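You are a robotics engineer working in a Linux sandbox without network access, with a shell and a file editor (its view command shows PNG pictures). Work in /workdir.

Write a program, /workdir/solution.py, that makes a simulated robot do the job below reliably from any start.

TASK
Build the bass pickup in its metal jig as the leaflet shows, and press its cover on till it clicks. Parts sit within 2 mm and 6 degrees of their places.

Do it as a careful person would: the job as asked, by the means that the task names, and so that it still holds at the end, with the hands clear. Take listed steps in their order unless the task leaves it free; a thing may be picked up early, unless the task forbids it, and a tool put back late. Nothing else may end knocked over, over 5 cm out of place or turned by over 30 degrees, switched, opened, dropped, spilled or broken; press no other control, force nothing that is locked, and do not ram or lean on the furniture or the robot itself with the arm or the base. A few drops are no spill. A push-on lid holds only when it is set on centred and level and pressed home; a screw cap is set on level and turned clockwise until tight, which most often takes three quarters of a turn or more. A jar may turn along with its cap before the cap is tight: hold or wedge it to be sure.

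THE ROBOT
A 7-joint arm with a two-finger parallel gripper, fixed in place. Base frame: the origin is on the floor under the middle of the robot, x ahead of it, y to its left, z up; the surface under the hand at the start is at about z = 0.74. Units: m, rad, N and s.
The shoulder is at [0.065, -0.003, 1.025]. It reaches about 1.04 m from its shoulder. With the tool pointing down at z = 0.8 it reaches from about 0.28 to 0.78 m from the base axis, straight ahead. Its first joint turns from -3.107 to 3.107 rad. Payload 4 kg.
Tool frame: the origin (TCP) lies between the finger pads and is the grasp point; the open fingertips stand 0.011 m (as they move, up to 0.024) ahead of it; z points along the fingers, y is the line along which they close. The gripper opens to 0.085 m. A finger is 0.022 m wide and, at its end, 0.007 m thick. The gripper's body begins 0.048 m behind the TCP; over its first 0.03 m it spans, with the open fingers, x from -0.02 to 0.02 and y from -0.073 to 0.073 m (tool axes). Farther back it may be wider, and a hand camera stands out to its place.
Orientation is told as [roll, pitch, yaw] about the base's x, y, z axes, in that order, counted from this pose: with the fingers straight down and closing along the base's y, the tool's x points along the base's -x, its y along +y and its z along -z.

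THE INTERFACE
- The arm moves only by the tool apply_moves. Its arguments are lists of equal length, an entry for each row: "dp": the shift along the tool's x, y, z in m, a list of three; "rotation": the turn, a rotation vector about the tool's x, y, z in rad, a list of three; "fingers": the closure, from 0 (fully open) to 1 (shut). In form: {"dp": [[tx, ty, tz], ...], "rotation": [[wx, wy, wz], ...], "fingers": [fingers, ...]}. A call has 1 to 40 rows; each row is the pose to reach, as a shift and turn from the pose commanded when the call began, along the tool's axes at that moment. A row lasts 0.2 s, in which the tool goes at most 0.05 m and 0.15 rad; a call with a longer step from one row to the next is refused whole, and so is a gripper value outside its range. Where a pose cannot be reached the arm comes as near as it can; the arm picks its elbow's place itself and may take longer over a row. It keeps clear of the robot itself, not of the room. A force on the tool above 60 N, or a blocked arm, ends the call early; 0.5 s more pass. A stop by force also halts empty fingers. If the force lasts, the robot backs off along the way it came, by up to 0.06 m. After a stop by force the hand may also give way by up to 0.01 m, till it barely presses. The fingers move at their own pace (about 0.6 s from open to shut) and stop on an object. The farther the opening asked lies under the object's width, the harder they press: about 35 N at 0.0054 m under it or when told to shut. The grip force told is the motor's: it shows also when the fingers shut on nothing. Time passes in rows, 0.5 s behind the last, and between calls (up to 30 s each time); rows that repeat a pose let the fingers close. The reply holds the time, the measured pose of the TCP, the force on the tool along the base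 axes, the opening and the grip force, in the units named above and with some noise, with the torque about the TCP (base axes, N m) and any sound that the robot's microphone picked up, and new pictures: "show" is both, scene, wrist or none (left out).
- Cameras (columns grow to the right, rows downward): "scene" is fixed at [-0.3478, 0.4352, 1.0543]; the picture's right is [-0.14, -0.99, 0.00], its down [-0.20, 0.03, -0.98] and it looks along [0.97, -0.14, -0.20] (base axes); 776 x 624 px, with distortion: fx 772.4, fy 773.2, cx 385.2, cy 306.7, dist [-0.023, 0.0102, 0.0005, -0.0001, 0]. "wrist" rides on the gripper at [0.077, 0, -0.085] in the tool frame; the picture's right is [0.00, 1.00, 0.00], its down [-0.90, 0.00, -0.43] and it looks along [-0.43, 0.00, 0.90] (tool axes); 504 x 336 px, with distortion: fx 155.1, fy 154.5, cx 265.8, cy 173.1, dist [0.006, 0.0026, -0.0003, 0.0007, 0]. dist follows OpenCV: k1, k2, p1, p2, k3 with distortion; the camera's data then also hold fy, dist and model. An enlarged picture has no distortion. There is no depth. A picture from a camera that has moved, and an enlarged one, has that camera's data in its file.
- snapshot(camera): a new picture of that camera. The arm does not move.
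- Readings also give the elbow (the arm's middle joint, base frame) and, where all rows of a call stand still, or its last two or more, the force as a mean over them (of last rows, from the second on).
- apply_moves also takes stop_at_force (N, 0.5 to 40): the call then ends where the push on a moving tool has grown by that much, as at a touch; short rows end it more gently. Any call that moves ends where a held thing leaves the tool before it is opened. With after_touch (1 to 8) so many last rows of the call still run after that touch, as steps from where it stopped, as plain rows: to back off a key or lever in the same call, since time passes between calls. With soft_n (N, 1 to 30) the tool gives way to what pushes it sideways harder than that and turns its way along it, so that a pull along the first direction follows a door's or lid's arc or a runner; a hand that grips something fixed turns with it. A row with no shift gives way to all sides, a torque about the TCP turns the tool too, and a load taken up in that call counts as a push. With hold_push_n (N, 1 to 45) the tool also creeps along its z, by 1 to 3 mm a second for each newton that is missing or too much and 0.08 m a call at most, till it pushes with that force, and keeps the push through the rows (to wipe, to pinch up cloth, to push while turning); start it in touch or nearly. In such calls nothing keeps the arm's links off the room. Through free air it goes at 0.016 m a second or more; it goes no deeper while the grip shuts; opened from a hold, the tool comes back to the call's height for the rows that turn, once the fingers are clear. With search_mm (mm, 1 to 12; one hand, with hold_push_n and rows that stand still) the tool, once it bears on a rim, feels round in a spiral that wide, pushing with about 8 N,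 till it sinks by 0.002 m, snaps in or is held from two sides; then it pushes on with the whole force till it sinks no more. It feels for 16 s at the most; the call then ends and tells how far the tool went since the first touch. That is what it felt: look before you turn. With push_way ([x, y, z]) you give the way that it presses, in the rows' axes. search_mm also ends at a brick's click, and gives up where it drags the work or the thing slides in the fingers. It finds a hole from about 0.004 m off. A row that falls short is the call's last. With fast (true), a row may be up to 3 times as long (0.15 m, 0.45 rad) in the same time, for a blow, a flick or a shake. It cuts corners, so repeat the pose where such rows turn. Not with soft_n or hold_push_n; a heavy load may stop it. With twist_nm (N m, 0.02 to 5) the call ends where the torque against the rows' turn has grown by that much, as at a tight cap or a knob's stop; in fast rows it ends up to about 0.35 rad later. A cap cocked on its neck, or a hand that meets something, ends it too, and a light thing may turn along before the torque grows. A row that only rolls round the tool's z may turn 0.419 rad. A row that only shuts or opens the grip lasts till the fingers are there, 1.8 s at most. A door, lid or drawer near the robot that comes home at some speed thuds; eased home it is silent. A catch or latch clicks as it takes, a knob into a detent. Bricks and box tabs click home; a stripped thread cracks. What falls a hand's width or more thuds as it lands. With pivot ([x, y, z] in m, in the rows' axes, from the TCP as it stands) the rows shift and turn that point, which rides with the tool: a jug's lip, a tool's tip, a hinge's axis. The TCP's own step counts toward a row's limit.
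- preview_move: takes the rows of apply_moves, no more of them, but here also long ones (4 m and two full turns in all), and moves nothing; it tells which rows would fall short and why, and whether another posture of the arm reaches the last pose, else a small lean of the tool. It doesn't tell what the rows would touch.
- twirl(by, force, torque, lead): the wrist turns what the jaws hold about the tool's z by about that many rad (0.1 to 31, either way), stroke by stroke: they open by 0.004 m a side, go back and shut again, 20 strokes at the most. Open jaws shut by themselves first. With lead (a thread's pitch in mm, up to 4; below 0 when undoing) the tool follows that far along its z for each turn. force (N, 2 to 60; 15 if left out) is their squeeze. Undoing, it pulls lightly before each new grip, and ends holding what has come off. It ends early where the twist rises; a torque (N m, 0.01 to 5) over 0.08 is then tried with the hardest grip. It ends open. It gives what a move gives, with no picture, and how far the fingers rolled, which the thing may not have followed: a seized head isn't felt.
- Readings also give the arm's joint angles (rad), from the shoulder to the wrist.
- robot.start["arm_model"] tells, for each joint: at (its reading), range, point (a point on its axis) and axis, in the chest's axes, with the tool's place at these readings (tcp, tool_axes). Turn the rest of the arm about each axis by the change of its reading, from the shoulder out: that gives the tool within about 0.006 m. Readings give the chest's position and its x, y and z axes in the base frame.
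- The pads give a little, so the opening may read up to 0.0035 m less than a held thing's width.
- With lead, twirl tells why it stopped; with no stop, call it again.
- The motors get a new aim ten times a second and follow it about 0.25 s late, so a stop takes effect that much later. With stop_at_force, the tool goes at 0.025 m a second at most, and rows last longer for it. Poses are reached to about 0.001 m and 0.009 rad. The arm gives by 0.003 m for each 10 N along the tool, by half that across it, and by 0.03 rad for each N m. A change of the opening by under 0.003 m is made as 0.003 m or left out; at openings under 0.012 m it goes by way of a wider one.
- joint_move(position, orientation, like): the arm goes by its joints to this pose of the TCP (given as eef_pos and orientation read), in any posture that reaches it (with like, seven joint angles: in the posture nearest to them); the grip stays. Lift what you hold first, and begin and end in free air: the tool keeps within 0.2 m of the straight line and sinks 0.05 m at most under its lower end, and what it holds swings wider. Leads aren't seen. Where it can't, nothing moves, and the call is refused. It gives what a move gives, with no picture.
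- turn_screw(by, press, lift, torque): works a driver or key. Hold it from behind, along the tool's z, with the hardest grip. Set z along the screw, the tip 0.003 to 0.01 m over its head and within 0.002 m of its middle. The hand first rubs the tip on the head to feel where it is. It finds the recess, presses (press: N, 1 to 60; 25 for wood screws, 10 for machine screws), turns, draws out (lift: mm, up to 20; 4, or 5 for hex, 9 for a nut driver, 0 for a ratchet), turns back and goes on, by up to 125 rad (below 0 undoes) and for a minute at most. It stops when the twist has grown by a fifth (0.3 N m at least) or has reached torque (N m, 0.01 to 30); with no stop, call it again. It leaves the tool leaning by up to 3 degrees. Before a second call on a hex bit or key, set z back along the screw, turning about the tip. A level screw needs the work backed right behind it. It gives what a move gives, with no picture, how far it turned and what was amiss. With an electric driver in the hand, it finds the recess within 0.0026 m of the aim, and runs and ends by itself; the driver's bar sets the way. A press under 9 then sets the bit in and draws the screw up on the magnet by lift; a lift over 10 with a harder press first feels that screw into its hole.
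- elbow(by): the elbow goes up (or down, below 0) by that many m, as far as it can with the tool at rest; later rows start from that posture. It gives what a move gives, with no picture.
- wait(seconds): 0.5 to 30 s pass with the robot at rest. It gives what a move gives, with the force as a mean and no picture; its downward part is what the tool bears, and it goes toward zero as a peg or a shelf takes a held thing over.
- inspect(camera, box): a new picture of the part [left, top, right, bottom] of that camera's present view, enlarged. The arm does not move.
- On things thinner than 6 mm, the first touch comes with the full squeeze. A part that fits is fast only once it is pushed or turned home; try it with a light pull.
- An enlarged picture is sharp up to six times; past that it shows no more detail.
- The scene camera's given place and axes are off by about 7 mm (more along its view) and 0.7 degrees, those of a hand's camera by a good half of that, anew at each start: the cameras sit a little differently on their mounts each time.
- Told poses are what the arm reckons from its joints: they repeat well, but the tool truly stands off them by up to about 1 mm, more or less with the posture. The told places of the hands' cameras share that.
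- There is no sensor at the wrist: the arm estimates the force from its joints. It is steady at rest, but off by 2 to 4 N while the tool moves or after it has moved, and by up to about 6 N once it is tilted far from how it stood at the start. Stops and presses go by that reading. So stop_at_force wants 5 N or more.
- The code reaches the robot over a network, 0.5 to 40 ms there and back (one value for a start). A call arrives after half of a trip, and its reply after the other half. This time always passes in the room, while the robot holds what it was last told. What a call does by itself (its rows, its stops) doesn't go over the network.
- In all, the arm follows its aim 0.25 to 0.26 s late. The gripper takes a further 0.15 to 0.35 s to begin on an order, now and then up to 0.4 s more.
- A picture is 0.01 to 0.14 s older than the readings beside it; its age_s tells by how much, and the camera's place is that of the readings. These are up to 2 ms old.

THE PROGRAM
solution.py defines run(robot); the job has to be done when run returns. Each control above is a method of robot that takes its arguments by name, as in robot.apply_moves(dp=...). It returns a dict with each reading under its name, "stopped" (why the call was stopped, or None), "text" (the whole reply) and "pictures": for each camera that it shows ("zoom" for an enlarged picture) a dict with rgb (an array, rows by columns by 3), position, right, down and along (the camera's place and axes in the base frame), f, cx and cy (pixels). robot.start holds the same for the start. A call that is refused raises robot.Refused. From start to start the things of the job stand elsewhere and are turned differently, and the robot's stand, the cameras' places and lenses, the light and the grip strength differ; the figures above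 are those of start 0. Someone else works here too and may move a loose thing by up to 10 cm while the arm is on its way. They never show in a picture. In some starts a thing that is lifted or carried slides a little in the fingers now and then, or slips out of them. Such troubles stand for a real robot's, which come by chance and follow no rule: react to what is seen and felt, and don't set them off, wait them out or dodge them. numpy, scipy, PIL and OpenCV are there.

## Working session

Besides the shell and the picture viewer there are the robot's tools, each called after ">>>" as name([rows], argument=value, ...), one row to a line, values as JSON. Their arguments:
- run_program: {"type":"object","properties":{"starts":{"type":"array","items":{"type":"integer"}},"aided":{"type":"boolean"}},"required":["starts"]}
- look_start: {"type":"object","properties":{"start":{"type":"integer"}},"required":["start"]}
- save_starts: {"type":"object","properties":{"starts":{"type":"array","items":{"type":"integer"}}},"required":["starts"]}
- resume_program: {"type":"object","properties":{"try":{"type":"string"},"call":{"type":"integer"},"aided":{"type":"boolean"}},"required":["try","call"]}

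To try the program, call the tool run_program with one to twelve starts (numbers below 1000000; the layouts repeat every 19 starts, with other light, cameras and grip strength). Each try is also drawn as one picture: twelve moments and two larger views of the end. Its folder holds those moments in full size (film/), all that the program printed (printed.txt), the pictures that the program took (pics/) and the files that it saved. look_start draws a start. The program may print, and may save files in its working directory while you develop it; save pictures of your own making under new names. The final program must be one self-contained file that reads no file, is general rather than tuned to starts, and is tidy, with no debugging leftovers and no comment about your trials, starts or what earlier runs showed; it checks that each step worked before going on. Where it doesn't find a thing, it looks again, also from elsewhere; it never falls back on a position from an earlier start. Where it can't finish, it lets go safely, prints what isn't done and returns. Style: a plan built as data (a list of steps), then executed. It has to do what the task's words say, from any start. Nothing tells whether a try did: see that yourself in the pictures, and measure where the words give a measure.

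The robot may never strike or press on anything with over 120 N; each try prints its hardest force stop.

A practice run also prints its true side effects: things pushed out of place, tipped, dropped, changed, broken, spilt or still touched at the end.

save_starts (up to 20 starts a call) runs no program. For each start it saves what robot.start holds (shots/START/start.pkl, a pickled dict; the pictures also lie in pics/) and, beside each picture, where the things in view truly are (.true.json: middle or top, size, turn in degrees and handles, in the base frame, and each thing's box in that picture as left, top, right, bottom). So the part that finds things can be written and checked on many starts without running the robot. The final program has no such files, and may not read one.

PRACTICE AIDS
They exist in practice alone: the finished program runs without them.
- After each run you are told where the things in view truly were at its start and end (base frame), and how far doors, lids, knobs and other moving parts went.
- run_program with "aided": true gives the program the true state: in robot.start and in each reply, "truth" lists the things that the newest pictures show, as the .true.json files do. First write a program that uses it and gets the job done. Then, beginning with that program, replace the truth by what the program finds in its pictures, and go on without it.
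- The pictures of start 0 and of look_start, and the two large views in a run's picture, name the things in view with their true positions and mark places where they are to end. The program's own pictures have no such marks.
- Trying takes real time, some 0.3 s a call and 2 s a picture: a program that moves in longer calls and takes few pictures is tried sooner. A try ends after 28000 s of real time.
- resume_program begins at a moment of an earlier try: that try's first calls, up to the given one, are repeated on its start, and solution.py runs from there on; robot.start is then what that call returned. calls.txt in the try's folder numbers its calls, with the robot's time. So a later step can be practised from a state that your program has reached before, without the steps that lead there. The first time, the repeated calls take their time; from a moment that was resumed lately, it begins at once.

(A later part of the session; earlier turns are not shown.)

>>> run_program(starts=[0,1,2,5,7,8,11,18], aided=true)

```text
start 0: the program ran to its end; ended at 761 s after 476 calls; force stops 0; side effects: none; picture: runs/015_start0/film.png
truly, at the start (base frame, m): brass baseplate middle [0.451, 0.611, 0.751], turned -157.0 degrees; grey ferrite bar middle [0.387, 0.45, 0.744], turned 131.0 degrees; wound bobbin middle [0.365, 0.357, 0.746], turned 36.0 degrees; wound bobbin middle [0.341, 0.56, 0.746], turned -169.0 degrees; steel pole piece middle [0.32, 0.38, 0.751], turned -56.0 degrees; steel pole piece middle [0.674, 0.423, 0.751], turned 147.0 degrees; steel pole piece middle [0.566, 0.557, 0.751], turned -130.0 degrees; steel pole piece middle [0.543, 0.524, 0.751], turned 120.0 degrees; steel pole piece middle [0.457, 0.404, 0.751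], turned 81.0 degrees; steel pole piece middle [0.593, 0.197, 0.751], turned 175.0 degrees; steel pole piece middle [0.681, 0.25, 0.751], turned -70.0 degrees; steel pole piece middle [0.389, 0.526, 0.751], turned -66.0 degrees; cream bass pickup cover middle [0.442, 0.305, 0.751], turned -134.0 degrees; hand brush middle [0.12, 0.665, 0.889], turned -43.0 degrees; pole block middle [0.571, 0.324, 0.748], turned -45.0 degrees
truly, at the end (base frame, m): brass baseplate middle [0.454, 0.69, 0.751], turned -163.0 degrees; grey ferrite bar middle [0.387, 0.45, 0.744], turned 131.0 degrees; wound bobbin middle [0.365, 0.357, 0.746], turned 36.0 degrees; wound bobbin middle [0.341, 0.56, 0.746], turned -169.0 degrees; steel pole piece middle [0.32, 0.38, 0.751], turned -56.0 degrees; steel pole piece middle [0.674, 0.423, 0.751], turned 147.0 degrees; steel pole piece middle [0.566, 0.557, 0.751], turned -130.0 degrees; steel pole piece middle [0.543, 0.524, 0.751], turned 120.0 degrees; steel pole piece middle [0.457, 0.404, 0.751], turned 81.0 degrees; steel pole piece middle [0.593, 0.197, 0.751], turned 175.0 degrees; steel pole piece middle [0.681, 0.25, 0.751], turned -70.0 degrees; steel pole piece middle [0.389, 0.526, 0.751], turned -66.0 degrees; cream bass pickup cover middle [0.442, 0.305, 0.751], turned -134.0 degrees; pole block middle [0.571, 0.324, 0.748], turned -45.0 degrees
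Trying to set in the baseplate: no baseplate is where the hand can take it.
Trying to set in the baseplate: no baseplate is where the hand can take it.
Trying to set in the baseplate: no baseplate is where the hand can take it.
Trying to set in the baseplate: no baseplate is where the hand can take it.
Trying to set in the baseplate: no baseplate is where the hand can take it.
Not done: set in the baseplate; set in the ferrite bar; set in the rear bobbin; set in the front bobbin; set in pole 1 of the rear bobbin; set in pole 2 of the rear bobbin; set in pole 3 of the rear bobbin; set in pole 4 of the rear bobbin; set in pole 1 of the front bobbin; set in pole 2 of the front bobbin; set in pole 3 of the front bobbin; set in pole 4 of the front bobbin; set in the cover; press the cover till it clicks; take the hand away.

start 1: the program ran to its end; ended at 1002 s after 636 calls; force stops 0; side effects: none; picture: runs/015_start1/film.png
truly, at the start (base frame, m): brass baseplate middle [0.522, 0.547, 0.751], turned 111.0 degrees; grey ferrite bar middle [0.45, 0.448, 0.744], turned 152.0 degrees; wound bobbin middle [0.382, 0.511, 0.746], turned -37.0 degrees; wound bobbin middle [0.517, 0.293, 0.746], turned 117.0 degrees; steel pole piece middle [0.351, 0.433, 0.751], turned 52.0 degrees; steel pole piece middle [0.486, 0.496, 0.751], turned 157.0 degrees; steel pole piece middle [0.464, 0.366, 0.751], turned -108.0 degrees; steel pole piece middle [0.418, 0.359, 0.751], turned -21.0 degrees; steel pole piece middle [0.464, 0.204, 0.751], turned -107.0 degrees; steel pole piece middle [0.668, 0.148, 0.751], turned -134.0 degrees; steel pole piece middle [0.404, 0.398, 0.751], turned -167.0 degrees; steel pole piece middle [0.581, 0.109, 0.751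], turned 40.0 degrees; cream bass pickup cover middle [0.76, 0.324, 0.751], turned -44.0 degrees; pole block middle [0.642, 0.253, 0.748], turned -45.0 degrees
truly, at the end (base frame, m): brass baseplate middle [0.575, 0.406, 0.769], turned -45.0 degrees; wound bobbin middle [0.567, 0.398, 0.775], turned 135.0 degrees; wound bobbin middle [0.583, 0.414, 0.775], turned 135.0 degrees; steel pole piece middle [0.561, 0.405, 0.772], turned 91.0 degrees; steel pole piece middle [0.587, 0.378, 0.772], turned 175.0 degrees; steel pole piece middle [0.603, 0.394, 0.772], turned -114.0 degrees; steel pole piece middle [0.576, 0.421, 0.772], turned -16.0 degrees; steel pole piece middle [0.59, 0.407, 0.772], turned -103.0 degrees; steel pole piece middle [0.634, 0.312, 0.745], turned 3.0 degrees; steel pole piece middle [0.574, 0.392, 0.772], turned -123.0 degrees; steel pole piece middle [0.562, 0.434, 0.772], turned 50.0 degrees; cream bass pickup cover middle [0.76, 0.324, 0.751], turned -44.0 degrees; pole block middle [0.642, 0.253, 0.748], turned -45.0 degrees
Trying to set in pole 3 of the rear bobbin: the pole piece left the fingers.
Trying to set in pole 4 of the front bobbin: no pole piece is where the hand can take it.
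Trying to set in pole 4 of the front bobbin: no pole piece is where the hand can take it.
Trying to set in pole 4 of the front bobbin: no pole piece is where the hand can take it.
Trying to set in pole 4 of the front bobbin: no pole piece is where the hand can take it.
Trying to set in pole 4 of the front bobbin: no pole piece is where the hand can take it.
Not done: set in pole 4 of the front bobbin; set in the cover; press the cover till it clicks; take the hand away.

start 2: the program ran to its end; ended at 732 s after 460 calls; force stops 0; side effects: none; picture: runs/015_start2/film.png
truly, at the start (base frame, m): brass baseplate middle [0.546, 0.573, 0.751], turned -41.0 degrees; grey ferrite bar middle [0.268, 0.653, 0.744], turned -88.0 degrees; wound bobbin middle [0.387, 0.327, 0.746], turned -46.0 degrees; wound bobbin middle [0.301, 0.59, 0.746], turned 45.0 degrees; steel pole piece middle [0.346, 0.549, 0.751], turned -53.0 degrees; steel pole piece middle [0.342, 0.498, 0.751], turned 88.0 degrees; steel pole piece middle [0.671, 0.458, 0.751], turned 25.0 degrees; steel pole piece middle [0.57, 0.477, 0.751], turned 146.0 degrees; steel pole piece middle [0.226, 0.431, 0.751], turned -82.0 degrees; steel pole piece middle [0.356, 0.41, 0.751], turned -85.0 degrees; steel pole piece middle [0.365, 0.579, 0.751], turned 143.0 degrees; steel pole piece middle [0.379, 0.619, 0.751], turned -28.0 degrees; cream bass pickup cover middle [0.633, 0.262, 0.751], turned -143.0 degrees; pole block middle [0.536, 0.359, 0.748], turned -45.0 degrees
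truly, at the end (base frame, m): brass baseplate middle [0.546, 0.573, 0.751], turned -41.0 degrees; grey ferrite bar middle [0.268, 0.653, 0.744], turned -88.0 degrees; wound bobbin middle [0.387, 0.327, 0.746], turned -46.0 degrees; wound bobbin middle [0.301, 0.59, 0.746], turned 45.0 degrees; steel pole piece middle [0.346, 0.549, 0.751], turned -53.0 degrees; steel pole piece middle [0.342, 0.498, 0.751], turned 88.0 degrees; steel pole piece middle [0.671, 0.458, 0.751], turned 25.0 degrees; steel pole piece middle [0.57, 0.477, 0.751], turned 146.0 degrees; steel pole piece middle [0.226, 0.431, 0.751], turned -82.0 degrees; steel pole piece middle [0.356, 0.41, 0.751], turned -85.0 degrees; steel pole piece middle [0.365, 0.579, 0.751], turned 143.0 degrees; steel pole piece middle [0.379, 0.619, 0.751], turned -28.0 degrees; cream bass pickup cover middle [0.633, 0.262, 0.751], turned -143.0 degrees; pole block middle [0.536, 0.359, 0.748], turned -45.0 degrees; bass pickup leaflet middle [0.7, 0.643, 0.873], turned -40.0 degrees
Trying to set in the baseplate: no baseplate is where the hand can take it.
Trying to set in the baseplate: no baseplate is where the hand can take it.
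Trying to set in the baseplate: no baseplate is where the hand can take it.
Trying to set in the baseplate: no baseplate is where the hand can take it.
Trying to set in the baseplate: no baseplate is where the hand can take it.
Not done: set in the baseplate; set in the ferrite bar; set in the rear bobbin; set in the front bobbin; set in pole 1 of the rear bobbin; set in pole 2 of the rear bobbin; set in pole 3 of the rear bobbin; set in pole 4 of the rear bobbin; set in pole 1 of the front bobbin; set in pole 2 of the front bobbin; set in pole 3 of the front bobbin; set in pole 4 of the front bobbin; set in the cover; press the cover till it clicks; take the hand away.

start 5: the program ran to its end; ended at 802 s after 554 calls; force stops 0; side effects: none; picture: runs/015_start5/film.png
truly, at the start (base frame, m): brass baseplate middle [0.382, 0.423, 0.751], turned -62.0 degrees; grey ferrite bar middle [0.25, 0.643, 0.744], turned -110.0 degrees; wound bobbin middle [0.517, 0.649, 0.746], turned -54.0 degrees; wound bobbin middle [0.243, 0.492, 0.746], turned 39.0 degrees; steel pole piece middle [0.528, 0.266, 0.751], turned -177.0 degrees; steel pole piece middle [0.324, 0.486, 0.751], turned 11.0 degrees; steel pole piece middle [0.22, 0.541, 0.751], turned 0.0 degrees; steel pole piece middle [0.452, 0.219, 0.751], turned -150.0 degrees; steel pole piece middle [0.641, 0.367, 0.751], turned -88.0 degrees; steel pole piece middle [0.647, 0.412, 0.751], turned -147.0 degrees; steel pole piece middle [0.413, 0.651, 0.751], turned 65.0 degrees; steel pole piece middle [0.325, 0.367, 0.751], turned 127.0 degrees; cream bass pickup cover middle [0.591, 0.506, 0.751], turned 76.0 degrees; hand brush middle [0.049, 0.735, 0.889], turned -43.0 degrees
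truly, at the end (base frame, m): brass baseplate middle [0.434, 0.547, 0.769], turned -45.0 degrees; grey ferrite bar middle [0.434, 0.547, 0.765], turned -45.0 degrees; wound bobbin middle [0.517, 0.649, 0.746], turned -54.0 degrees; wound bobbin middle [0.442, 0.555, 0.775], turned 135.0 degrees; steel pole piece middle [0.528, 0.266, 0.751], turned -177.0 degrees; steel pole piece middle [0.324, 0.486, 0.751], turned 11.0 degrees; steel pole piece middle [0.22, 0.541, 0.751], turned 0.0 degrees; steel pole piece middle [0.452, 0.219, 0.751], turned -150.0 degrees; steel pole piece middle [0.641, 0.367, 0.751], turned -88.0 degrees; steel pole piece middle [0.647, 0.412, 0.751], turned -147.0 degrees; steel pole piece middle [0.413, 0.651, 0.751], turned 65.0 degrees; steel pole piece middle [0.325, 0.367, 0.751], turned 127.0 degrees; cream bass pickup cover middle [0.591, 0.506, 0.751], turned 76.0 degrees; pole block middle [0.5, 0.395, 0.748], turned -45.0 degrees
Trying to set in the front bobbin: no bobbin is where the hand can take it.
Trying to set in the front bobbin: no bobbin is where the hand can take it.
Trying to set in the front bobbin: no bobbin is where the hand can take it.
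Trying to set in the front bobbin: no bobbin is where the hand can take it.
Trying to set in the front bobbin: no bobbin is where the hand can take it.
Not done: set in the front bobbin; set in pole 1 of the rear bobbin; set in pole 2 of the rear bobbin; set in pole 3 of the rear bobbin; set in pole 4 of the rear bobbin; set in pole 1 of the front bobbin; set in pole 2 of the front bobbin; set in pole 3 of the front bobbin; set in pole 4 of the front bobbin; set in the cover; press the cover till it clicks; take the hand away.

start 7: the program ran to its end; ended at 857 s after 501 calls; force stops 0; side effects: none; picture: runs/015_start7/film.png
truly, at the start (base frame, m): brass baseplate middle [0.539, 0.363, 0.751], turned -49.0 degrees; grey ferrite bar middle [0.215, 0.4, 0.744], turned -106.0 degrees; wound bobbin middle [0.346, 0.258, 0.746], turned 115.0 degrees; wound bobbin middle [0.256, 0.315, 0.746], turned 118.0 degrees; steel pole piece middle [0.343, 0.133, 0.751], turned -167.0 degrees; steel pole piece middle [0.595, 0.232, 0.751], turned -9.0 degrees; steel pole piece middle [0.474, 0.408, 0.751], turned 144.0 degrees; steel pole piece middle [0.434, 0.033, 0.751], turned 176.0 degrees; steel pole piece middle [0.558, 0.269, 0.751], turned 99.0 degrees; steel pole piece middle [0.609, 0.103, 0.751], turned 35.0 degrees; steel pole piece middle [0.396, 0.061, 0.751], turned -101.0 degrees; cream bass pickup cover middle [0.639, 0.28, 0.751], turned -40.0 degrees; hand brush middle [0.085, 0.488, 0.889], turned -43.0 degrees; pole block middle [0.536, 0.147, 0.748], turned -45.0 degrees
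truly, at the end (base frame, m): brass baseplate middle [0.469, 0.299, 0.769], turned -45.0 degrees; grey ferrite bar middle [0.215, 0.4, 0.744], turned -106.0 degrees; wound bobbin middle [0.346, 0.258, 0.746], turned 115.0 degrees; wound bobbin middle [0.256, 0.315, 0.746], turned 118.0 degrees; steel pole piece middle [0.343, 0.133, 0.751], turned -167.0 degrees; steel pole piece middle [0.595, 0.232, 0.751], turned -9.0 degrees; steel pole piece middle [0.408, 0.415, 0.751], turned 3.0 degrees; steel pole piece middle [0.474, 0.408, 0.751], turned 144.0 degrees; steel pole piece middle [0.434, 0.033, 0.751], turned 176.0 degrees; steel pole piece middle [0.558, 0.269, 0.751], turned 99.0 degrees; steel pole piece middle [0.609, 0.103, 0.751], turned 35.0 degrees; steel pole piece middle [0.396, 0.061, 0.751], turned -101.0 degrees; cream bass pickup cover middle [0.639, 0.28, 0.751], turned -40.0 degrees; pole block middle [0.536, 0.147, 0.748], turned -45.0 degrees
Trying to set in the ferrite bar: no ferrite bar is where the hand can take it.
Trying to set in the ferrite bar: no ferrite bar is where the hand can take it.
Trying to set in the ferrite bar: no ferrite bar is where the hand can take it.
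Trying to set in the ferrite bar: no ferrite bar is where the hand can take it.
Trying to set in the ferrite bar: no ferrite bar is where the hand can take it.
Not done: set in the ferrite bar; set in the rear bobbin; set in the front bobbin; set in pole 1 of the rear bobbin; set in pole 2 of the rear bobbin; set in pole 3 of the rear bobbin; set in pole 4 of the rear bobbin; set in pole 1 of the front bobbin; set in pole 2 of the front bobbin; set in pole 3 of the front bobbin; set in pole 4 of the front bobbin; set in the cover; press the cover till it clicks; take the hand away.

start 8: the program ran to its end; ended at 539 s after 348 calls; force stops 0; side effects: bass pole0 is still touched; picture: runs/015_start8/film.png
truly, at the start (base frame, m): brass baseplate middle [0.294, 0.336, 0.751], turned 50.0 degrees; grey ferrite bar middle [0.557, 0.418, 0.744], turned 169.0 degrees; wound bobbin middle [0.249, 0.52, 0.746], turned 25.0 degrees; steel pole piece middle [0.122, 0.454, 0.751], turned 45.0 degrees; steel pole piece middle [0.489, 0.322, 0.751], turned 166.0 degrees; steel pole piece middle [0.415, 0.303, 0.751], turned -18.0 degrees; steel pole piece middle [0.604, 0.388, 0.751], turned 157.0 degrees; steel pole piece middle [0.306, 0.427, 0.751], turned -118.0 degrees; steel pole piece middle [0.326, 0.471, 0.751], turned -1.0 degrees; steel pole piece middle [0.658, 0.205, 0.751], turned 71.0 degrees; cream bass pickup cover middle [0.355, 0.228, 0.751], turned 140.0 degrees; hand brush middle [0.05, 0.594, 0.889], turned -43.0 degrees; maple blank middle [0.038, 0.844, 0.862], turned -45.0 degrees
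truly, at the end (base frame, m): brass baseplate middle [0.434, 0.406, 0.769], turned 135.0 degrees; grey ferrite bar middle [0.434, 0.405, 0.765], turned 135.0 degrees; wound bobbin middle [0.426, 0.398, 0.775], turned 135.0 degrees; wound bobbin middle [0.442, 0.414, 0.775], turned 135.0 degrees; steel pole piece middle [0.352, 0.421, 0.803], turned 17.0 degrees; steel pole piece middle [0.448, 0.407, 0.772], turned 176.0 degrees; steel pole piece middle [0.435, 0.42, 0.772], turned -32.0 degrees; steel pole piece middle [0.419, 0.404, 0.772], turned 27.0 degrees; steel pole piece middle [0.421, 0.434, 0.772], turned -117.0 degrees; steel pole piece middle [0.462, 0.394, 0.772], turned 0.0 degrees; steel pole piece middle [0.446, 0.378, 0.772], turned 61.0 degrees; steel pole piece middle [0.433, 0.391, 0.772], turned 60.0 degrees; cream bass pickup cover middle [0.355, 0.228, 0.751], turned 140.0 degrees; pole block middle [0.501, 0.253, 0.748], turned -45.0 degrees; bass pickup leaflet middle [0.59, 0.628, 0.873], turned -48.0 degrees; hand brush middle [0.05, 0.594, 0.889], turned -43.0 degrees
Trying to set in the ferrite bar: the ferrite bar left the fingers.
Trying to set in pole 4 of the front bobbin: the arm fell short of its aim (it was not stopped).
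Trying to set in pole 4 of the front bobbin: the arm fell short of its aim (it was not stopped).
Trying to set in pole 4 of the front bobbin: the arm fell short of its aim (it was not stopped).
Trying to set in pole 4 of the front bobbin: the arm fell short of its aim (it was not stopped).
Trying to set in pole 4 of the front bobbin: the arm fell short of its aim (it was not stopped).
Trying to let go safely: the arm fell short of its aim (it was not stopped).
Trying to let go safely: the arm fell short of its aim (it was not stopped).
Not done: set in pole 4 of the front bobbin; set in the cover; press the cover till it clicks; take the hand away.

start 11: the program ran to its end; ended at 548 s after 364 calls; force stops 0; side effects: none; picture: runs/015_start11/film.png
truly, at the start (base frame, m): brass baseplate middle [0.246, 0.644, 0.751], turned 153.0 degrees; grey ferrite bar middle [0.268, 0.37, 0.744], turned 148.0 degrees; wound bobbin middle [0.378, 0.508, 0.746], turned 144.0 degrees; wound bobbin middle [0.146, 0.456, 0.746], turned -81.0 degrees; steel pole piece middle [0.326, 0.608, 0.751], turned 151.0 degrees; steel pole piece middle [0.16, 0.342, 0.751], turned 118.0 degrees; steel pole piece middle [0.285, 0.167, 0.751], turned 64.0 degrees; steel pole piece middle [0.471, 0.251, 0.751], turned -148.0 degrees; steel pole piece middle [0.292, 0.313, 0.751], turned 68.0 degrees; steel pole piece middle [0.437, 0.433, 0.751], turned -121.0 degrees; steel pole piece middle [0.246, 0.304, 0.751], turned -167.0 degrees; steel pole piece middle [0.396, 0.391, 0.751], turned -86.0 degrees; cream bass pickup cover middle [0.48, 0.398, 0.751], turned 50.0 degrees; pole block middle [0.394, 0.289, 0.748], turned -45.0 degrees; hand brush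 middle [-0.057, 0.629, 0.889], turned -43.0 degrees; bass pickup leaflet middle [0.527, 0.628, 0.873], turned -56.0 degrees
truly, at the end (base frame, m): brass baseplate middle [0.327, 0.441, 0.769], turned -45.0 degrees; wound bobbin middle [0.335, 0.449, 0.775], turned 135.0 degrees; wound bobbin middle [0.32, 0.433, 0.775], turned -45.0 degrees; steel pole piece middle [0.299, 0.453, 0.772], turned 73.0 degrees; steel pole piece middle [0.34, 0.413, 0.772], turned 117.0 degrees; steel pole piece middle [0.328, 0.456, 0.772], turned 60.0 degrees; steel pole piece middle [0.315, 0.469, 0.772], turned -148.0 degrees; steel pole piece middle [0.342, 0.442, 0.772], turned 63.0 degrees; steel pole piece middle [0.326, 0.426, 0.772], turned -146.0 degrees; steel pole piece middle [0.355, 0.429, 0.772], turned 179.0 degrees; steel pole piece middle [0.313, 0.44, 0.772], turned -91.0 degrees; cream bass pickup cover middle [0.327, 0.441, 0.772], turned 135.0 degrees; pole block middle [0.394, 0.289, 0.748], turned -45.0 degrees
Trying to set in the ferrite bar: the fingers did not close on the ferrite bar.
The pickup is built and its cover has clicked.

start 18: the program ran to its end; ended at 685 s after 455 calls; force stops 0; side effects: none; picture: runs/015_start18/film.png
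truly, at the start (base frame, m): brass baseplate middle [0.538, 0.592, 0.751], turned 142.0 degrees; grey ferrite bar middle [0.333, 0.387, 0.744], turned -47.0 degrees; wound bobbin middle [0.25, 0.447, 0.746], turned -26.0 degrees; wound bobbin middle [0.318, 0.598, 0.746], turned -59.0 degrees; steel pole piece middle [0.696, 0.27, 0.751], turned 41.0 degrees; steel pole piece middle [0.653, 0.432, 0.751], turned 22.0 degrees; steel pole piece middle [0.595, 0.525, 0.751], turned 114.0 degrees; steel pole piece middle [0.662, 0.373, 0.751], turned -76.0 degrees; steel pole piece middle [0.355, 0.409, 0.751], turned -130.0 degrees; steel pole piece middle [0.423, 0.358, 0.751], turned 18.0 degrees; steel pole piece middle [0.458, 0.567, 0.751], turned 73.0 degrees; steel pole piece middle [0.412, 0.291, 0.751], turned 121.0 degrees; cream bass pickup cover middle [0.49, 0.212, 0.751], turned 159.0 degrees; pole block middle [0.571, 0.324, 0.748], turned -45.0 degrees; hand brush middle [0.12, 0.665, 0.889], turned -43.0 degrees
truly, at the end (base frame, m): brass baseplate middle [0.504, 0.476, 0.769], turned 135.0 degrees; grey ferrite bar middle [0.381, 0.456, 0.745], turned -96.0 degrees; wound bobbin middle [0.25, 0.447, 0.746], turned -26.0 degrees; wound bobbin middle [0.318, 0.598, 0.746], turned -59.0 degrees; steel pole piece middle [0.696, 0.27, 0.751], turned 41.0 degrees; steel pole piece middle [0.653, 0.432, 0.751], turned 22.0 degrees; steel pole piece middle [0.625, 0.575, 0.745], turned -54.0 degrees; steel pole piece middle [0.662, 0.373, 0.751], turned -76.0 degrees; steel pole piece middle [0.37, 0.41, 0.745], turned -85.0 degrees; steel pole piece middle [0.423, 0.358, 0.751], turned 18.0 degrees; steel pole piece middle [0.458, 0.567, 0.751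], turned 73.0 degrees; steel pole piece middle [0.412, 0.291, 0.751], turned 121.0 degrees; cream bass pickup cover middle [0.49, 0.212, 0.751], turned 159.0 degrees; pole block middle [0.571, 0.324, 0.748], turned -45.0 degrees
Trying to set in the baseplate: the baseplate left the fingers.
Trying to set in the ferrite bar: the ferrite bar left the fingers.
Trying to set in the ferrite bar: no ferrite bar is where the hand can take it.
Trying to set in the ferrite bar: no ferrite bar is where the hand can take it.
Trying to set in the ferrite bar: no ferrite bar is where the hand can take it.
Trying to set in the ferrite bar: no ferrite bar is where the hand can take it.
Not done: set in the ferrite bar; set in the rear bobbin; set in the front bobbin; set in pole 1 of the rear bobbin; set in pole 2 of the rear bobbin; set in pole 3 of the rear bobbin; set in pole 4 of the rear bobbin; set in pole 1 of the front bobbin; set in pole 2 of the front bobbin; set in pole 3 of the front bobbin; set in pole 4 of the front bobbin; set in the cover; press the cover till it clicks; take the hand away.
```

```bash
cd /workdir && wc -l dev/src/*.py && cat dev/src/a_*.py dev/src/b_*.py
```

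```text
  273 dev/src/a_geometry.py
  159 dev/src/b_picture.py
  122 dev/src/c_arm.py
   39 dev/src/d_calib.py
  236 dev/src/e_scene.py
   75 dev/src/f_grasp.py
  452 dev/src/g_job.py
 1356 total
"""Builds a bass pickup in its jig, in the leaflet's order, and presses the cover on till it clicks.

The wrist camera surveys the mat and is calibrated on the jig. Parts are found by fitting their edges
to its pictures. Each one is picked up, measured in the fingers, lined up with what is already in the
jig, set in under a force limit and checked before the next one. Lengths are in metres, except for the
drawings of the parts and of the hand, which are in millimetres.
"""
import functools
import itertools
from dataclasses import dataclass

import cv2
import numpy as np
from numpy.linalg import inv, norm
from scipy import ndimage
from scipy.spatial.transform import Rotation

MM = 1e-3
DEG = np.pi / 180
SIDES = (1, -1)


class Trouble(Exception):
    """Something did not go as it should."""


# ---------------------------------------------------------------- poses and boxes

def frame(xyz=(0, 0, 0), turn=(0, 0, 0)):
    """The pose at xyz, turned by a rotation vector."""
    pose = np.eye(4)
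    pose[:3, :3] = cv2.Rodrigues(np.array(turn, float))[0]
    pose[:3, 3] = xyz
    return pose


def spin(yaw):
    return frame(turn=(0, 0, yaw))


def rise(height):
    return frame((0, 0, height))


def to_pose(vector):
    return frame(vector[:3], vector[3:6])


def to_vector(pose):
    return np.r_[pose[:3, 3], Rotation.from_matrix(pose[:3, :3]).as_rotvec()]


def carry(pose, points):
    return np.asarray(points) @ pose[:3, :3].T + pose[:3, 3]


def wrap(angle):
    return (angle + np.pi) % (2 * np.pi) - np.pi


def heading(pose):
    return np.arctan2(pose[1, 0], pose[0, 0])


def slant(pose):
    """The angle between a pose's z axis and the vertical."""
    return np.arccos(min(1.0, abs(pose[2, 2])))


def apart(a, b):
    """The horizontal distance between two poses."""
    return norm(a[:2, 3] - b[:2, 3])


def box(x, y, z):
    """A box as its lowest and highest corner, from three spans in mm."""
    return np.sort(np.array([x, y, z], float), axis=1).T * MM


def corners(bounds):
    return np.array(list(itertools.product(*np.transpose(bounds))))


def skin(boxes, spacing):
    """Points all over the faces of some boxes."""
    points = []
    for low, high in boxes:
        ticks = [np.linspace(a, b, int((b - a) / spacing) + 2) for a, b in zip(low, high)]
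        grid = np.stack(np.meshgrid(*ticks), -1).reshape(-1, 3)
        points.append(grid[(np.isclose(grid, low) | np.isclose(grid, high)).any(1)])
    return np.vstack(points)


def box_distance(boxes, points):
    """The least distance from some points to some boxes; below zero where one is inside."""
    beyond = np.maximum(boxes[:, None, 0] - points, points - boxes[:, None, 1])
    return (norm(np.maximum(beyond, 0), axis=2) + np.minimum(beyond.max(2), 0)).min(initial=1.0)


def screened(boxes, eye, points):
    """For each point, whether one of the boxes stands between it and the eye."""
    rays = points - eye + 1e-12
    cuts = (boxes[:, :, None] - eye) / rays
    enter, leave = cuts.min(1).max(2), cuts.max(1).min(2)
    return ((enter < leave) & (enter > 0) & (enter < 0.995)).any(0)


def least_squares(residuals, size, rounds=2):
    """Gauss-Newton from zero; residuals(x) gives the residuals and their weights."""
    x = np.zeros(size)
    for _ in range(rounds):
        error, weight = residuals(x)
        slope = np.array([residuals(x + 1e-6 * axis)[0] - error for axis in np.eye(size)]).T / 1e-6
        x = x - np.linalg.solve(slope.T @ (slope * weight[:, None]), slope.T @ (weight * error))
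    return x


# ---------------------------------------------------------------- drawings of the parts
# A part's origin is the middle of its foot and its x axis runs along it. An edge is a row of
# points, each with the edge's direction there.

def line(a, b, count):
    a, b = np.array(a, float), np.array(b, float)
    along = (np.arange(count)[:, None] + 0.5) / count
    return np.c_[(a + along * (b - a)) * MM, np.tile((b - a) / norm(b - a), (count, 1))]


def arc(x, y, z, radius, count, start=0, end=360):
    angle = (start + (np.arange(count) + 0.5) / count * (end - start)) * DEG
    cos, sin = np.cos(angle), np.sin(angle)
    return np.c_[np.c_[x + radius * cos, y + radius * sin, z + 0 * cos] * MM, -sin, cos, 0 * cos]


def rectangle(x, y, z, half_x, half_y, count_x, count_y, corner=0.7):
    a, b = half_x - corner, half_y - corner
    return np.vstack([line((x + s * a, y + s * half_y, z), (x - s * a, y + s * half_y, z), count_x) for s in SIDES]
                     + [line((x + s * half_x, y - s * b, z), (x + s * half_x, y + s * b, z), count_y) for s in SIDES])


class Hold:
    """A way to pinch a part: how far apart the pads then are, how high over its foot the fingertips best
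    stand, and how high the pinched faces go. The fingers may close off its middle, be turned against it,
    and slide along it."""

    def __init__(self, width, height, top, slide=0, middle=(0, 0), turn=0):
        self.width, self.height, self.top, self.slide = width * MM, height * MM, top * MM, slide * MM
        self.pose = frame(np.r_[middle, 0] * MM, (0, 0, turn * DEG))


class Shape:
    """A kind of thing: its size, its edges (the outline first), the boxes that make it up, and its holds."""

    def __init__(self, name, size, edges, boxes=None, holds=()):
        edges = list(edges)
        self.name, self.holds = name, holds
        self.size = np.array(size) * MM
        self.outline, self.edges = edges[0], np.vstack(edges)
        self.bounds = box((-size[0] / 2, size[0] / 2), (-size[1] / 2, size[1] / 2), (0, size[2]))
        self.boxes = np.array(boxes or [self.bounds])
        self.skin = skin(self.boxes, 4 * MM)


COLUMNS = (-28.5, -9.5, 9.5, 28.5)
ROW = 11.1
JIG_TOP = 18.5
RAIL_TOP = 23.0


def jig_edges():
    yield rectangle(0, 0, 16.8, 69.71, 44.81, 30, 20, 3)
    for i, j in itertools.product(SIDES, SIDES):
        yield arc(i * 60.89, j * 35.94, 18.8, 3.99, 12)
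        yield line((i * 17.24, j * 26.4, RAIL_TOP), (i * 17.24, j * 29.8, RAIL_TOP), 3)
        for x, y in ((45.55, 25.44), (51.03, 30.79)):
            yield line((i * x, 0, RAIL_TOP), (i * x, j * (y - 1), RAIL_TOP), 8)
            yield line((i * 18.2, j * y, RAIL_TOP), (i * (x - 1), j * y, RAIL_TOP), 10)


def baseplate_edges():
    yield rectangle(0, 0, 2, 45, 24.75, 20, 12, 8)
    for s in SIDES:
        yield rectangle(0, s * 19.64, 10, 35, 2.28, 16, 2)
        yield rectangle(s * 32.07, 0, 5.9, 1.47, 4.98, 2, 8)
        for x in (-19, 0, 19):
            yield rectangle(x, s * 7.74, 5.9, 2.96, 1.78, 5, 2)


def bobbin_edges():
    yield np.vstack([line((s * 31.2, s * 10.7, 12), (-s * 31.2, s * 10.7, 12), 24) for s in SIDES]
                    + [arc(s * 31.2, 0, 12, 10.7, 16, -90 * s, 180 - 90 * s) for s in SIDES])
    for x, radius, count in [(38, 1.8, 8), (-38, 1.8, 8)] + [(x, 4.91, 20) for x in COLUMNS]:
        yield arc(x, 0, 12, radius, count)


JIG = Shape("jig", (140, 90, RAIL_TOP), jig_edges(),
            [box((-70, 70), (-45, 45), (0, 16.8)), box((-68, 68), (-43, 43), (16, JIG_TOP))]
            + [box((i * 45.6, i * 51), (-30.8, 30.8), (JIG_TOP, RAIL_TOP)) for i in SIDES]
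            + [box((i * 17.3, i * 51), (j * 25.5, j * 30.8), (JIG_TOP, RAIL_TOP)) for i in SIDES for j in SIDES])
BLOCK = Shape("pole block", (150, 73, 16),
              [rectangle(0, 0, 16, 75.1, 36.4, 40, 20, 2)]
              + [arc(2 * x, s * 19, 16, 5, 12) for x in COLUMNS for s in SIDES])
BASEPLATE = Shape("baseplate", (90, 49.5, 22), baseplate_edges(),
                  [box((-44, 44), (-24.5, 24.5), (0, 2)), box((-33.5, 33.5), (-9.5, 9.5), (2, 5.9))]
                  + [box((-35, 35), (s * 17.4, s * 21.9), (2, 10)) for s in SIDES]
                  + [box((i * 36.5, i * 39.5), (j * 9.6, j * 12.6), (2, 22)) for i in SIDES for j in SIDES],
                  [Hold(43.8, 4, 10, 22)] + [Hold(25.2, 11.5, 22, middle=(s * 36, 0)) for s in SIDES])
BAR = Shape("ferrite bar", (59.3, 10.7, 8), [rectangle(0, 0, 8, 29.62, 5.36, 30, 10)],
            holds=[Hold(10.7, 3, 8, 18), Hold(59.3, 2, 8, turn=90)])
BOBBIN = Shape("bobbin", (83.8, 21.4, 12), bobbin_edges(),
               [box((-34, 34), (-10.7, 10.7), (0, 12)), box((-41.9, 41.9), (-6, 6), (0, 12))], [Hold(21.4, 6, 12, 22)])
POLE = Shape("pole piece", (9.5, 9.5, 22), [arc(0, 0, 21.5, 4.3, 24)], holds=[Hold(9.5, 12, 22, 6)])
COVER = Shape("cover", (89.7, 49.4, 22),
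              [rectangle(0, 0, 22, 44.85, 24.7, 24, 12, 8)] + [arc(x, s * ROW, 22, 5.28, 16) for x in COLUMNS for s in SIDES],
              [box((-44.85, 44.85), (-18, 18), (0, 22)), box((-38, 38), (-24.7, 24.7), (0, 22))], [Hold(49.4, 10, 22, 24)])

# A pole seen from close by, from its -x side. Over the mat it mirrors the green, and only its top stands out.
POLE_TOP = np.vstack([arc(0, 0, 21.03, 4.8, 24, 90, 270), arc(0, 0, 22, 3.83, 14, -55, 55)])
POLE_IN_HAND = np.vstack([arc(0, 0, 22, 3.83, 40), arc(0, 0, 21.03, 4.8, 14, 100, 260), arc(0, 0, 0.3, 4.75, 14, 125, 235)])


@dataclass(eq=False)
class Thing:
    shape: Shape
    pose: np.ndarray

    def corners(self, margin=0.0):
        return carry(self.pose, corners(self.shape.bounds + [[-margin, -margin, 0], [margin, margin, 0]]))

    def gap(self, points):
        return box_distance(self.shape.boxes, carry(inv(self.pose), points))


def skins(things):
    return np.vstack([carry(thing.pose, thing.shape.skin) for thing in things])


# ---------------------------------------------------------------- drawing of the hand

FULL_OPENING = 0.085
FINGERS_DOWN = np.diag([-1.0, 1.0, -1.0, 1.0])


def tip_reach(opening):
    """How far the fingertips stand ahead of the TCP; they swing forward as they shut."""
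    return np.sqrt(0.0575 ** 2 - (opening / 2 - 0.0055) ** 2) - 0.033


def hand_boxes(opening):
    pad, tip = opening / 2 / MM, tip_reach(opening) / MM
    boxes = [box((-20, 20), (-40, 40), (-110, -48)), box((-46, 46), (-46, 46), (-300, -110)),
             box((-38, 38), (-38, 38), (-110, -68)), box((-58, 100), (-17, 17), (-115, -72)),
             box((0, 80), (-46, 46), (-160, -135))]
    for s in SIDES:
        boxes += [box((-11, 11), (s * pad, s * (pad + 7)), (tip - 6, tip)),
                  box((-11, 11), (s * pad, s * (pad + 13)), (tip - 38, tip - 6)),
                  box((-20, 20), (s * pad, s * (63 + pad / 4)), (-110, tip - 38))]
    return np.array(boxes)



@functools.cache
def hand_skin(opening_cm):
    return skin(hand_boxes(opening_cm / 100), 0.014)


def hand_points(opening):
    return hand_skin(round(opening * 100 + 0.3))


def hand_gap(boxes, tool, points):
    """The least distance from the hand's boxes to some points."""
    near = carry(inv(tool), points)
    return box_distance(boxes, near[(abs(near[:, 0]) < 0.026) | (near[:, 2] < -0.06)])

# ---------------------------------------------------------------- pictures

def told_pose(shot):
    """The camera's pose that comes with a picture."""
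    axes = np.transpose([shot["right"], shot["down"], shot["along"]])
    return frame(shot["position"], Rotation.from_matrix(axes).as_rotvec())


def slopes(image):
    return [cv2.Scharr(image, -1, dx, 1 - dx, scale=1 / 32) for dx in (1, 0)]


def disc(radius):
    size = 2 * int(round(radius)) + 1
    return cv2.getStructuringElement(cv2.MORPH_ELLIPSE, (size, size))


class Picture:
    """A picture from the wrist camera, with the pose and opening that the hand had."""

    def __init__(self, shot, arm):
        self.arm, self.tool, self.opening = arm, arm.pose, arm.opening
        self.rgb, self.f = shot["rgb"], shot["f"]
        self.centre = np.array([shot["cx"], shot["cy"]]) - 0.5
        self.size = np.array(self.rgb.shape[1::-1])
        r, g, b = cv2.split(cv2.GaussianBlur(np.sqrt(self.rgb.astype(np.float32) + 4), (0, 0), 0.8))
        self.tones = cv2.merge([(r + g + b) / 3, 1.5 * (g - r), g - b])
        self.slopes = slopes(self.tones)
        self.tint = cv2.GaussianBlur(np.where(g > 0.99 * b, 2 * np.log(g / r), 0), (0, 0), 0.7)

    @property
    def camera(self):
        return self.tool @ self.arm.mount

    def pixels(self, seen):
        """The pixels of points given in the camera's frame."""
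        return self.centre + self.f * seen[..., :2] / np.maximum(seen[..., 2:], 1e-4)

    def project(self, points):
        return self.pixels(carry(inv(self.camera), points))

    def on_plane(self, pixels, z):
        """The points at height z that lie under some pixels."""
        camera = self.camera
        rays = np.c_[(pixels - self.centre) / self.f, np.ones(len(pixels))] @ camera[:3, :3].T
        return camera[:3, 3] + rays * (camera[2, 3] - z) / np.maximum(-rays[:, 2:], 0.2)

    def sample(self, mask, points):
        """A mask's values at the pixels of some points; False outside the picture."""
        pixels = np.rint(np.clip(self.project(points), -1, self.size)).astype(int) + 1
        return np.pad(mask, 1)[pixels[..., 1], pixels[..., 0]]

    def silhouettes(self, things, margin):
        mask = np.zeros(self.rgb.shape[:2], np.uint8)
        for thing in things:
            points = thing.corners(margin)
            if carry(inv(self.camera), points)[:, 2].min() > 0.02:
                cv2.fillConvexPoly(mask, cv2.convexHull(np.rint(self.project(points)).astype(np.int32)), 1)
        return mask > 0

    def pixel_size(self, pose):
        return carry(inv(self.camera), pose[:3, 3])[2] / self.f

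    def shows(self, points, blockers=()):
        """For each point, whether it is in the picture and not behind the hand or one of the blockers."""
        pixels, eye = self.project(points), self.camera[:3, 3]
        shown = ((pixels > 3) & (pixels < self.size - 4)).all(1)
        hand = hand_boxes(self.opening) + [[-MM / 2], [MM / 2]]
        solids = [(self.tool, hand[hand[:, 1, 0] < 0.04])] + [(t.pose, t.shape.boxes) for t in blockers]
        for pose, boxes in solids:
            back = inv(pose)
            shown &= ~screened(boxes, carry(back, eye), carry(back, points))
        return shown

    def match(self, seen_from, edges, scale):
        """Looks across each edge point for the picture's edge, within about scale metres.

        Gives the pixels found, the edges' normals, and how clear each edge is (0 to 1)."""
        seen = carry(seen_from, edges[:, :3])
        pixels = self.pixels(seen)
        along = self.pixels(carry(seen_from, edges[:, :3] + 1e-4 * edges[:, 3:])) - pixels
        along /= norm(along, axis=1, keepdims=True) + 1e-12
        normal = along[:, ::-1] * [1, -1]
        spread = np.clip(scale * self.f / np.median(seen[:, 2]), 0.7, 20)
        steps = np.arange(-np.ceil(2.5 * spread), np.ceil(2.5 * spread) + 0.1, 0.5)
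        probes = (pixels[:, None] + steps[:, None] * normal[:, None]).astype(np.float32)
        gx, gy = (cv2.remap(slope, probes, None, cv2.INTER_LINEAR) for slope in self.slopes)
        across, lengthwise = (norm(gx * way[:, :1, None] + gy * way[:, 1:, None], axis=2) for way in (normal, along))
        left, middle, right = across[:, :-2], across[:, 1:-1], across[:, 2:]
        peak = (middle >= left) & (middle > right) & (middle > 2 * lengthwise[:, 1:-1])
        clear = peak * middle ** 2 / (middle ** 2 + 0.15 ** 2)
        best = np.arange(len(edges)), (clear * np.exp(-0.5 * (steps[1:-1] / spread) ** 2)).argmax(1)
        bend = np.maximum(2 * middle[best] - left[best] - right[best], 1e-6)
        shift = steps[1:-1][best[1]] + np.clip(0.25 * (right[best] - left[best]) / bend, -0.5, 0.5)
        return pixels + shift[:, None] * normal, normal, clear[best]

    def misfit(self, seen_from, edges, matched, scale):
        """How far, in metres, each edge point lies from its match, and the weight that it deserves."""
        pixels, normal, clear = matched
        seen = carry(seen_from, edges[:, :3])
        pixel = abs(seen[:, 2].mean()) / self.f
        error = ((self.pixels(seen) - pixels) * normal).sum(1) * pixel
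        return error, clear / (1 + (error / (0.6 * max(scale, 0.7 * pixel))) ** 2)

    def agreement(self, pose, edges, scale=0.25 * MM):
        """How well each edge point of a thing at this pose is borne out (0 to 1)."""
        seen_from = inv(self.camera) @ pose
        tolerance = max(2 * scale, 1.2 * seen_from[2, 3] / self.f)
        return self.misfit(seen_from, edges, self.match(seen_from, edges, scale), tolerance)[1]


EDGE_NOISE = 0.4 * MM
FINE = (0.6 * MM, 0.4 * MM, 0.25 * MM, 0.2 * MM)
COARSE = (2 * MM, 1.4 * MM, 0.9 * MM) + FINE


def slack(x, y, z, roll, pitch, yaw):
    """How far a pose may be from its guess, along and about its own axes, in mm and degrees."""
    return np.array([x * MM, y * MM, z * MM, roll * DEG, pitch * DEG, yaw * DEG]) + 1e-6


def fit(pictures, edges, guess, leeway, scales=FINE, blockers=()):
    """Moves a guessed pose till the edges lie on the pictures'. Gives it, and the share that do."""
    views = [(p, edges[p.shows(carry(guess, edges[:, :3]), blockers)]) for p in pictures]
    views = [(p, inv(p.camera) @ guess, shown) for p, shown in views if len(shown) >= 8]
    if not views:
        return guess, 0.0
    moved = np.zeros(6)
    for scale in scales:
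        matches = [p.match(seen_from @ to_pose(moved), shown, scale) for p, seen_from, shown in views]

        def residuals(x):
            step = to_pose(moved + x)
            errors, weights = zip(*(p.misfit(seen_from @ step, shown, matched, scale)
                                    for (p, seen_from, shown), matched in zip(views, matches)))
            return (np.r_[np.concatenate(errors) / EDGE_NOISE, (moved + x) / leeway],
                    np.r_[np.concatenate(weights), np.ones(6)])

        moved = moved + least_squares(residuals, 6)
    pose = guess @ to_pose(moved)
    return pose, np.concatenate([p.agreement(pose, shown) for p, _, shown in views]).mean()


def best_guess(picture, edges, guesses, scale, blockers=()):
    """Of some poses, the one whose edges lie best on the picture's."""
    shown = edges[picture.shows(carry(guesses[len(guesses) // 2], edges[:, :3]), blockers)]
    shown = shown[::len(shown) // 100 + 1]
    if len(shown) < 8:
        return guesses[len(guesses) // 2]
    return max(guesses, key=lambda pose: picture.agreement(pose, shown, scale).sum())


def shifted(pose, span, step, height_span=0.0):
    """The poses on a grid around one, along its own axes."""
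    ticks = np.arange(-span, span + 1e-9, step)
    heights = np.arange(-height_span, height_span + 1e-9, 2 * step)
    return [pose @ frame(xyz) for xyz in itertools.product(ticks, ticks, heights)]
```

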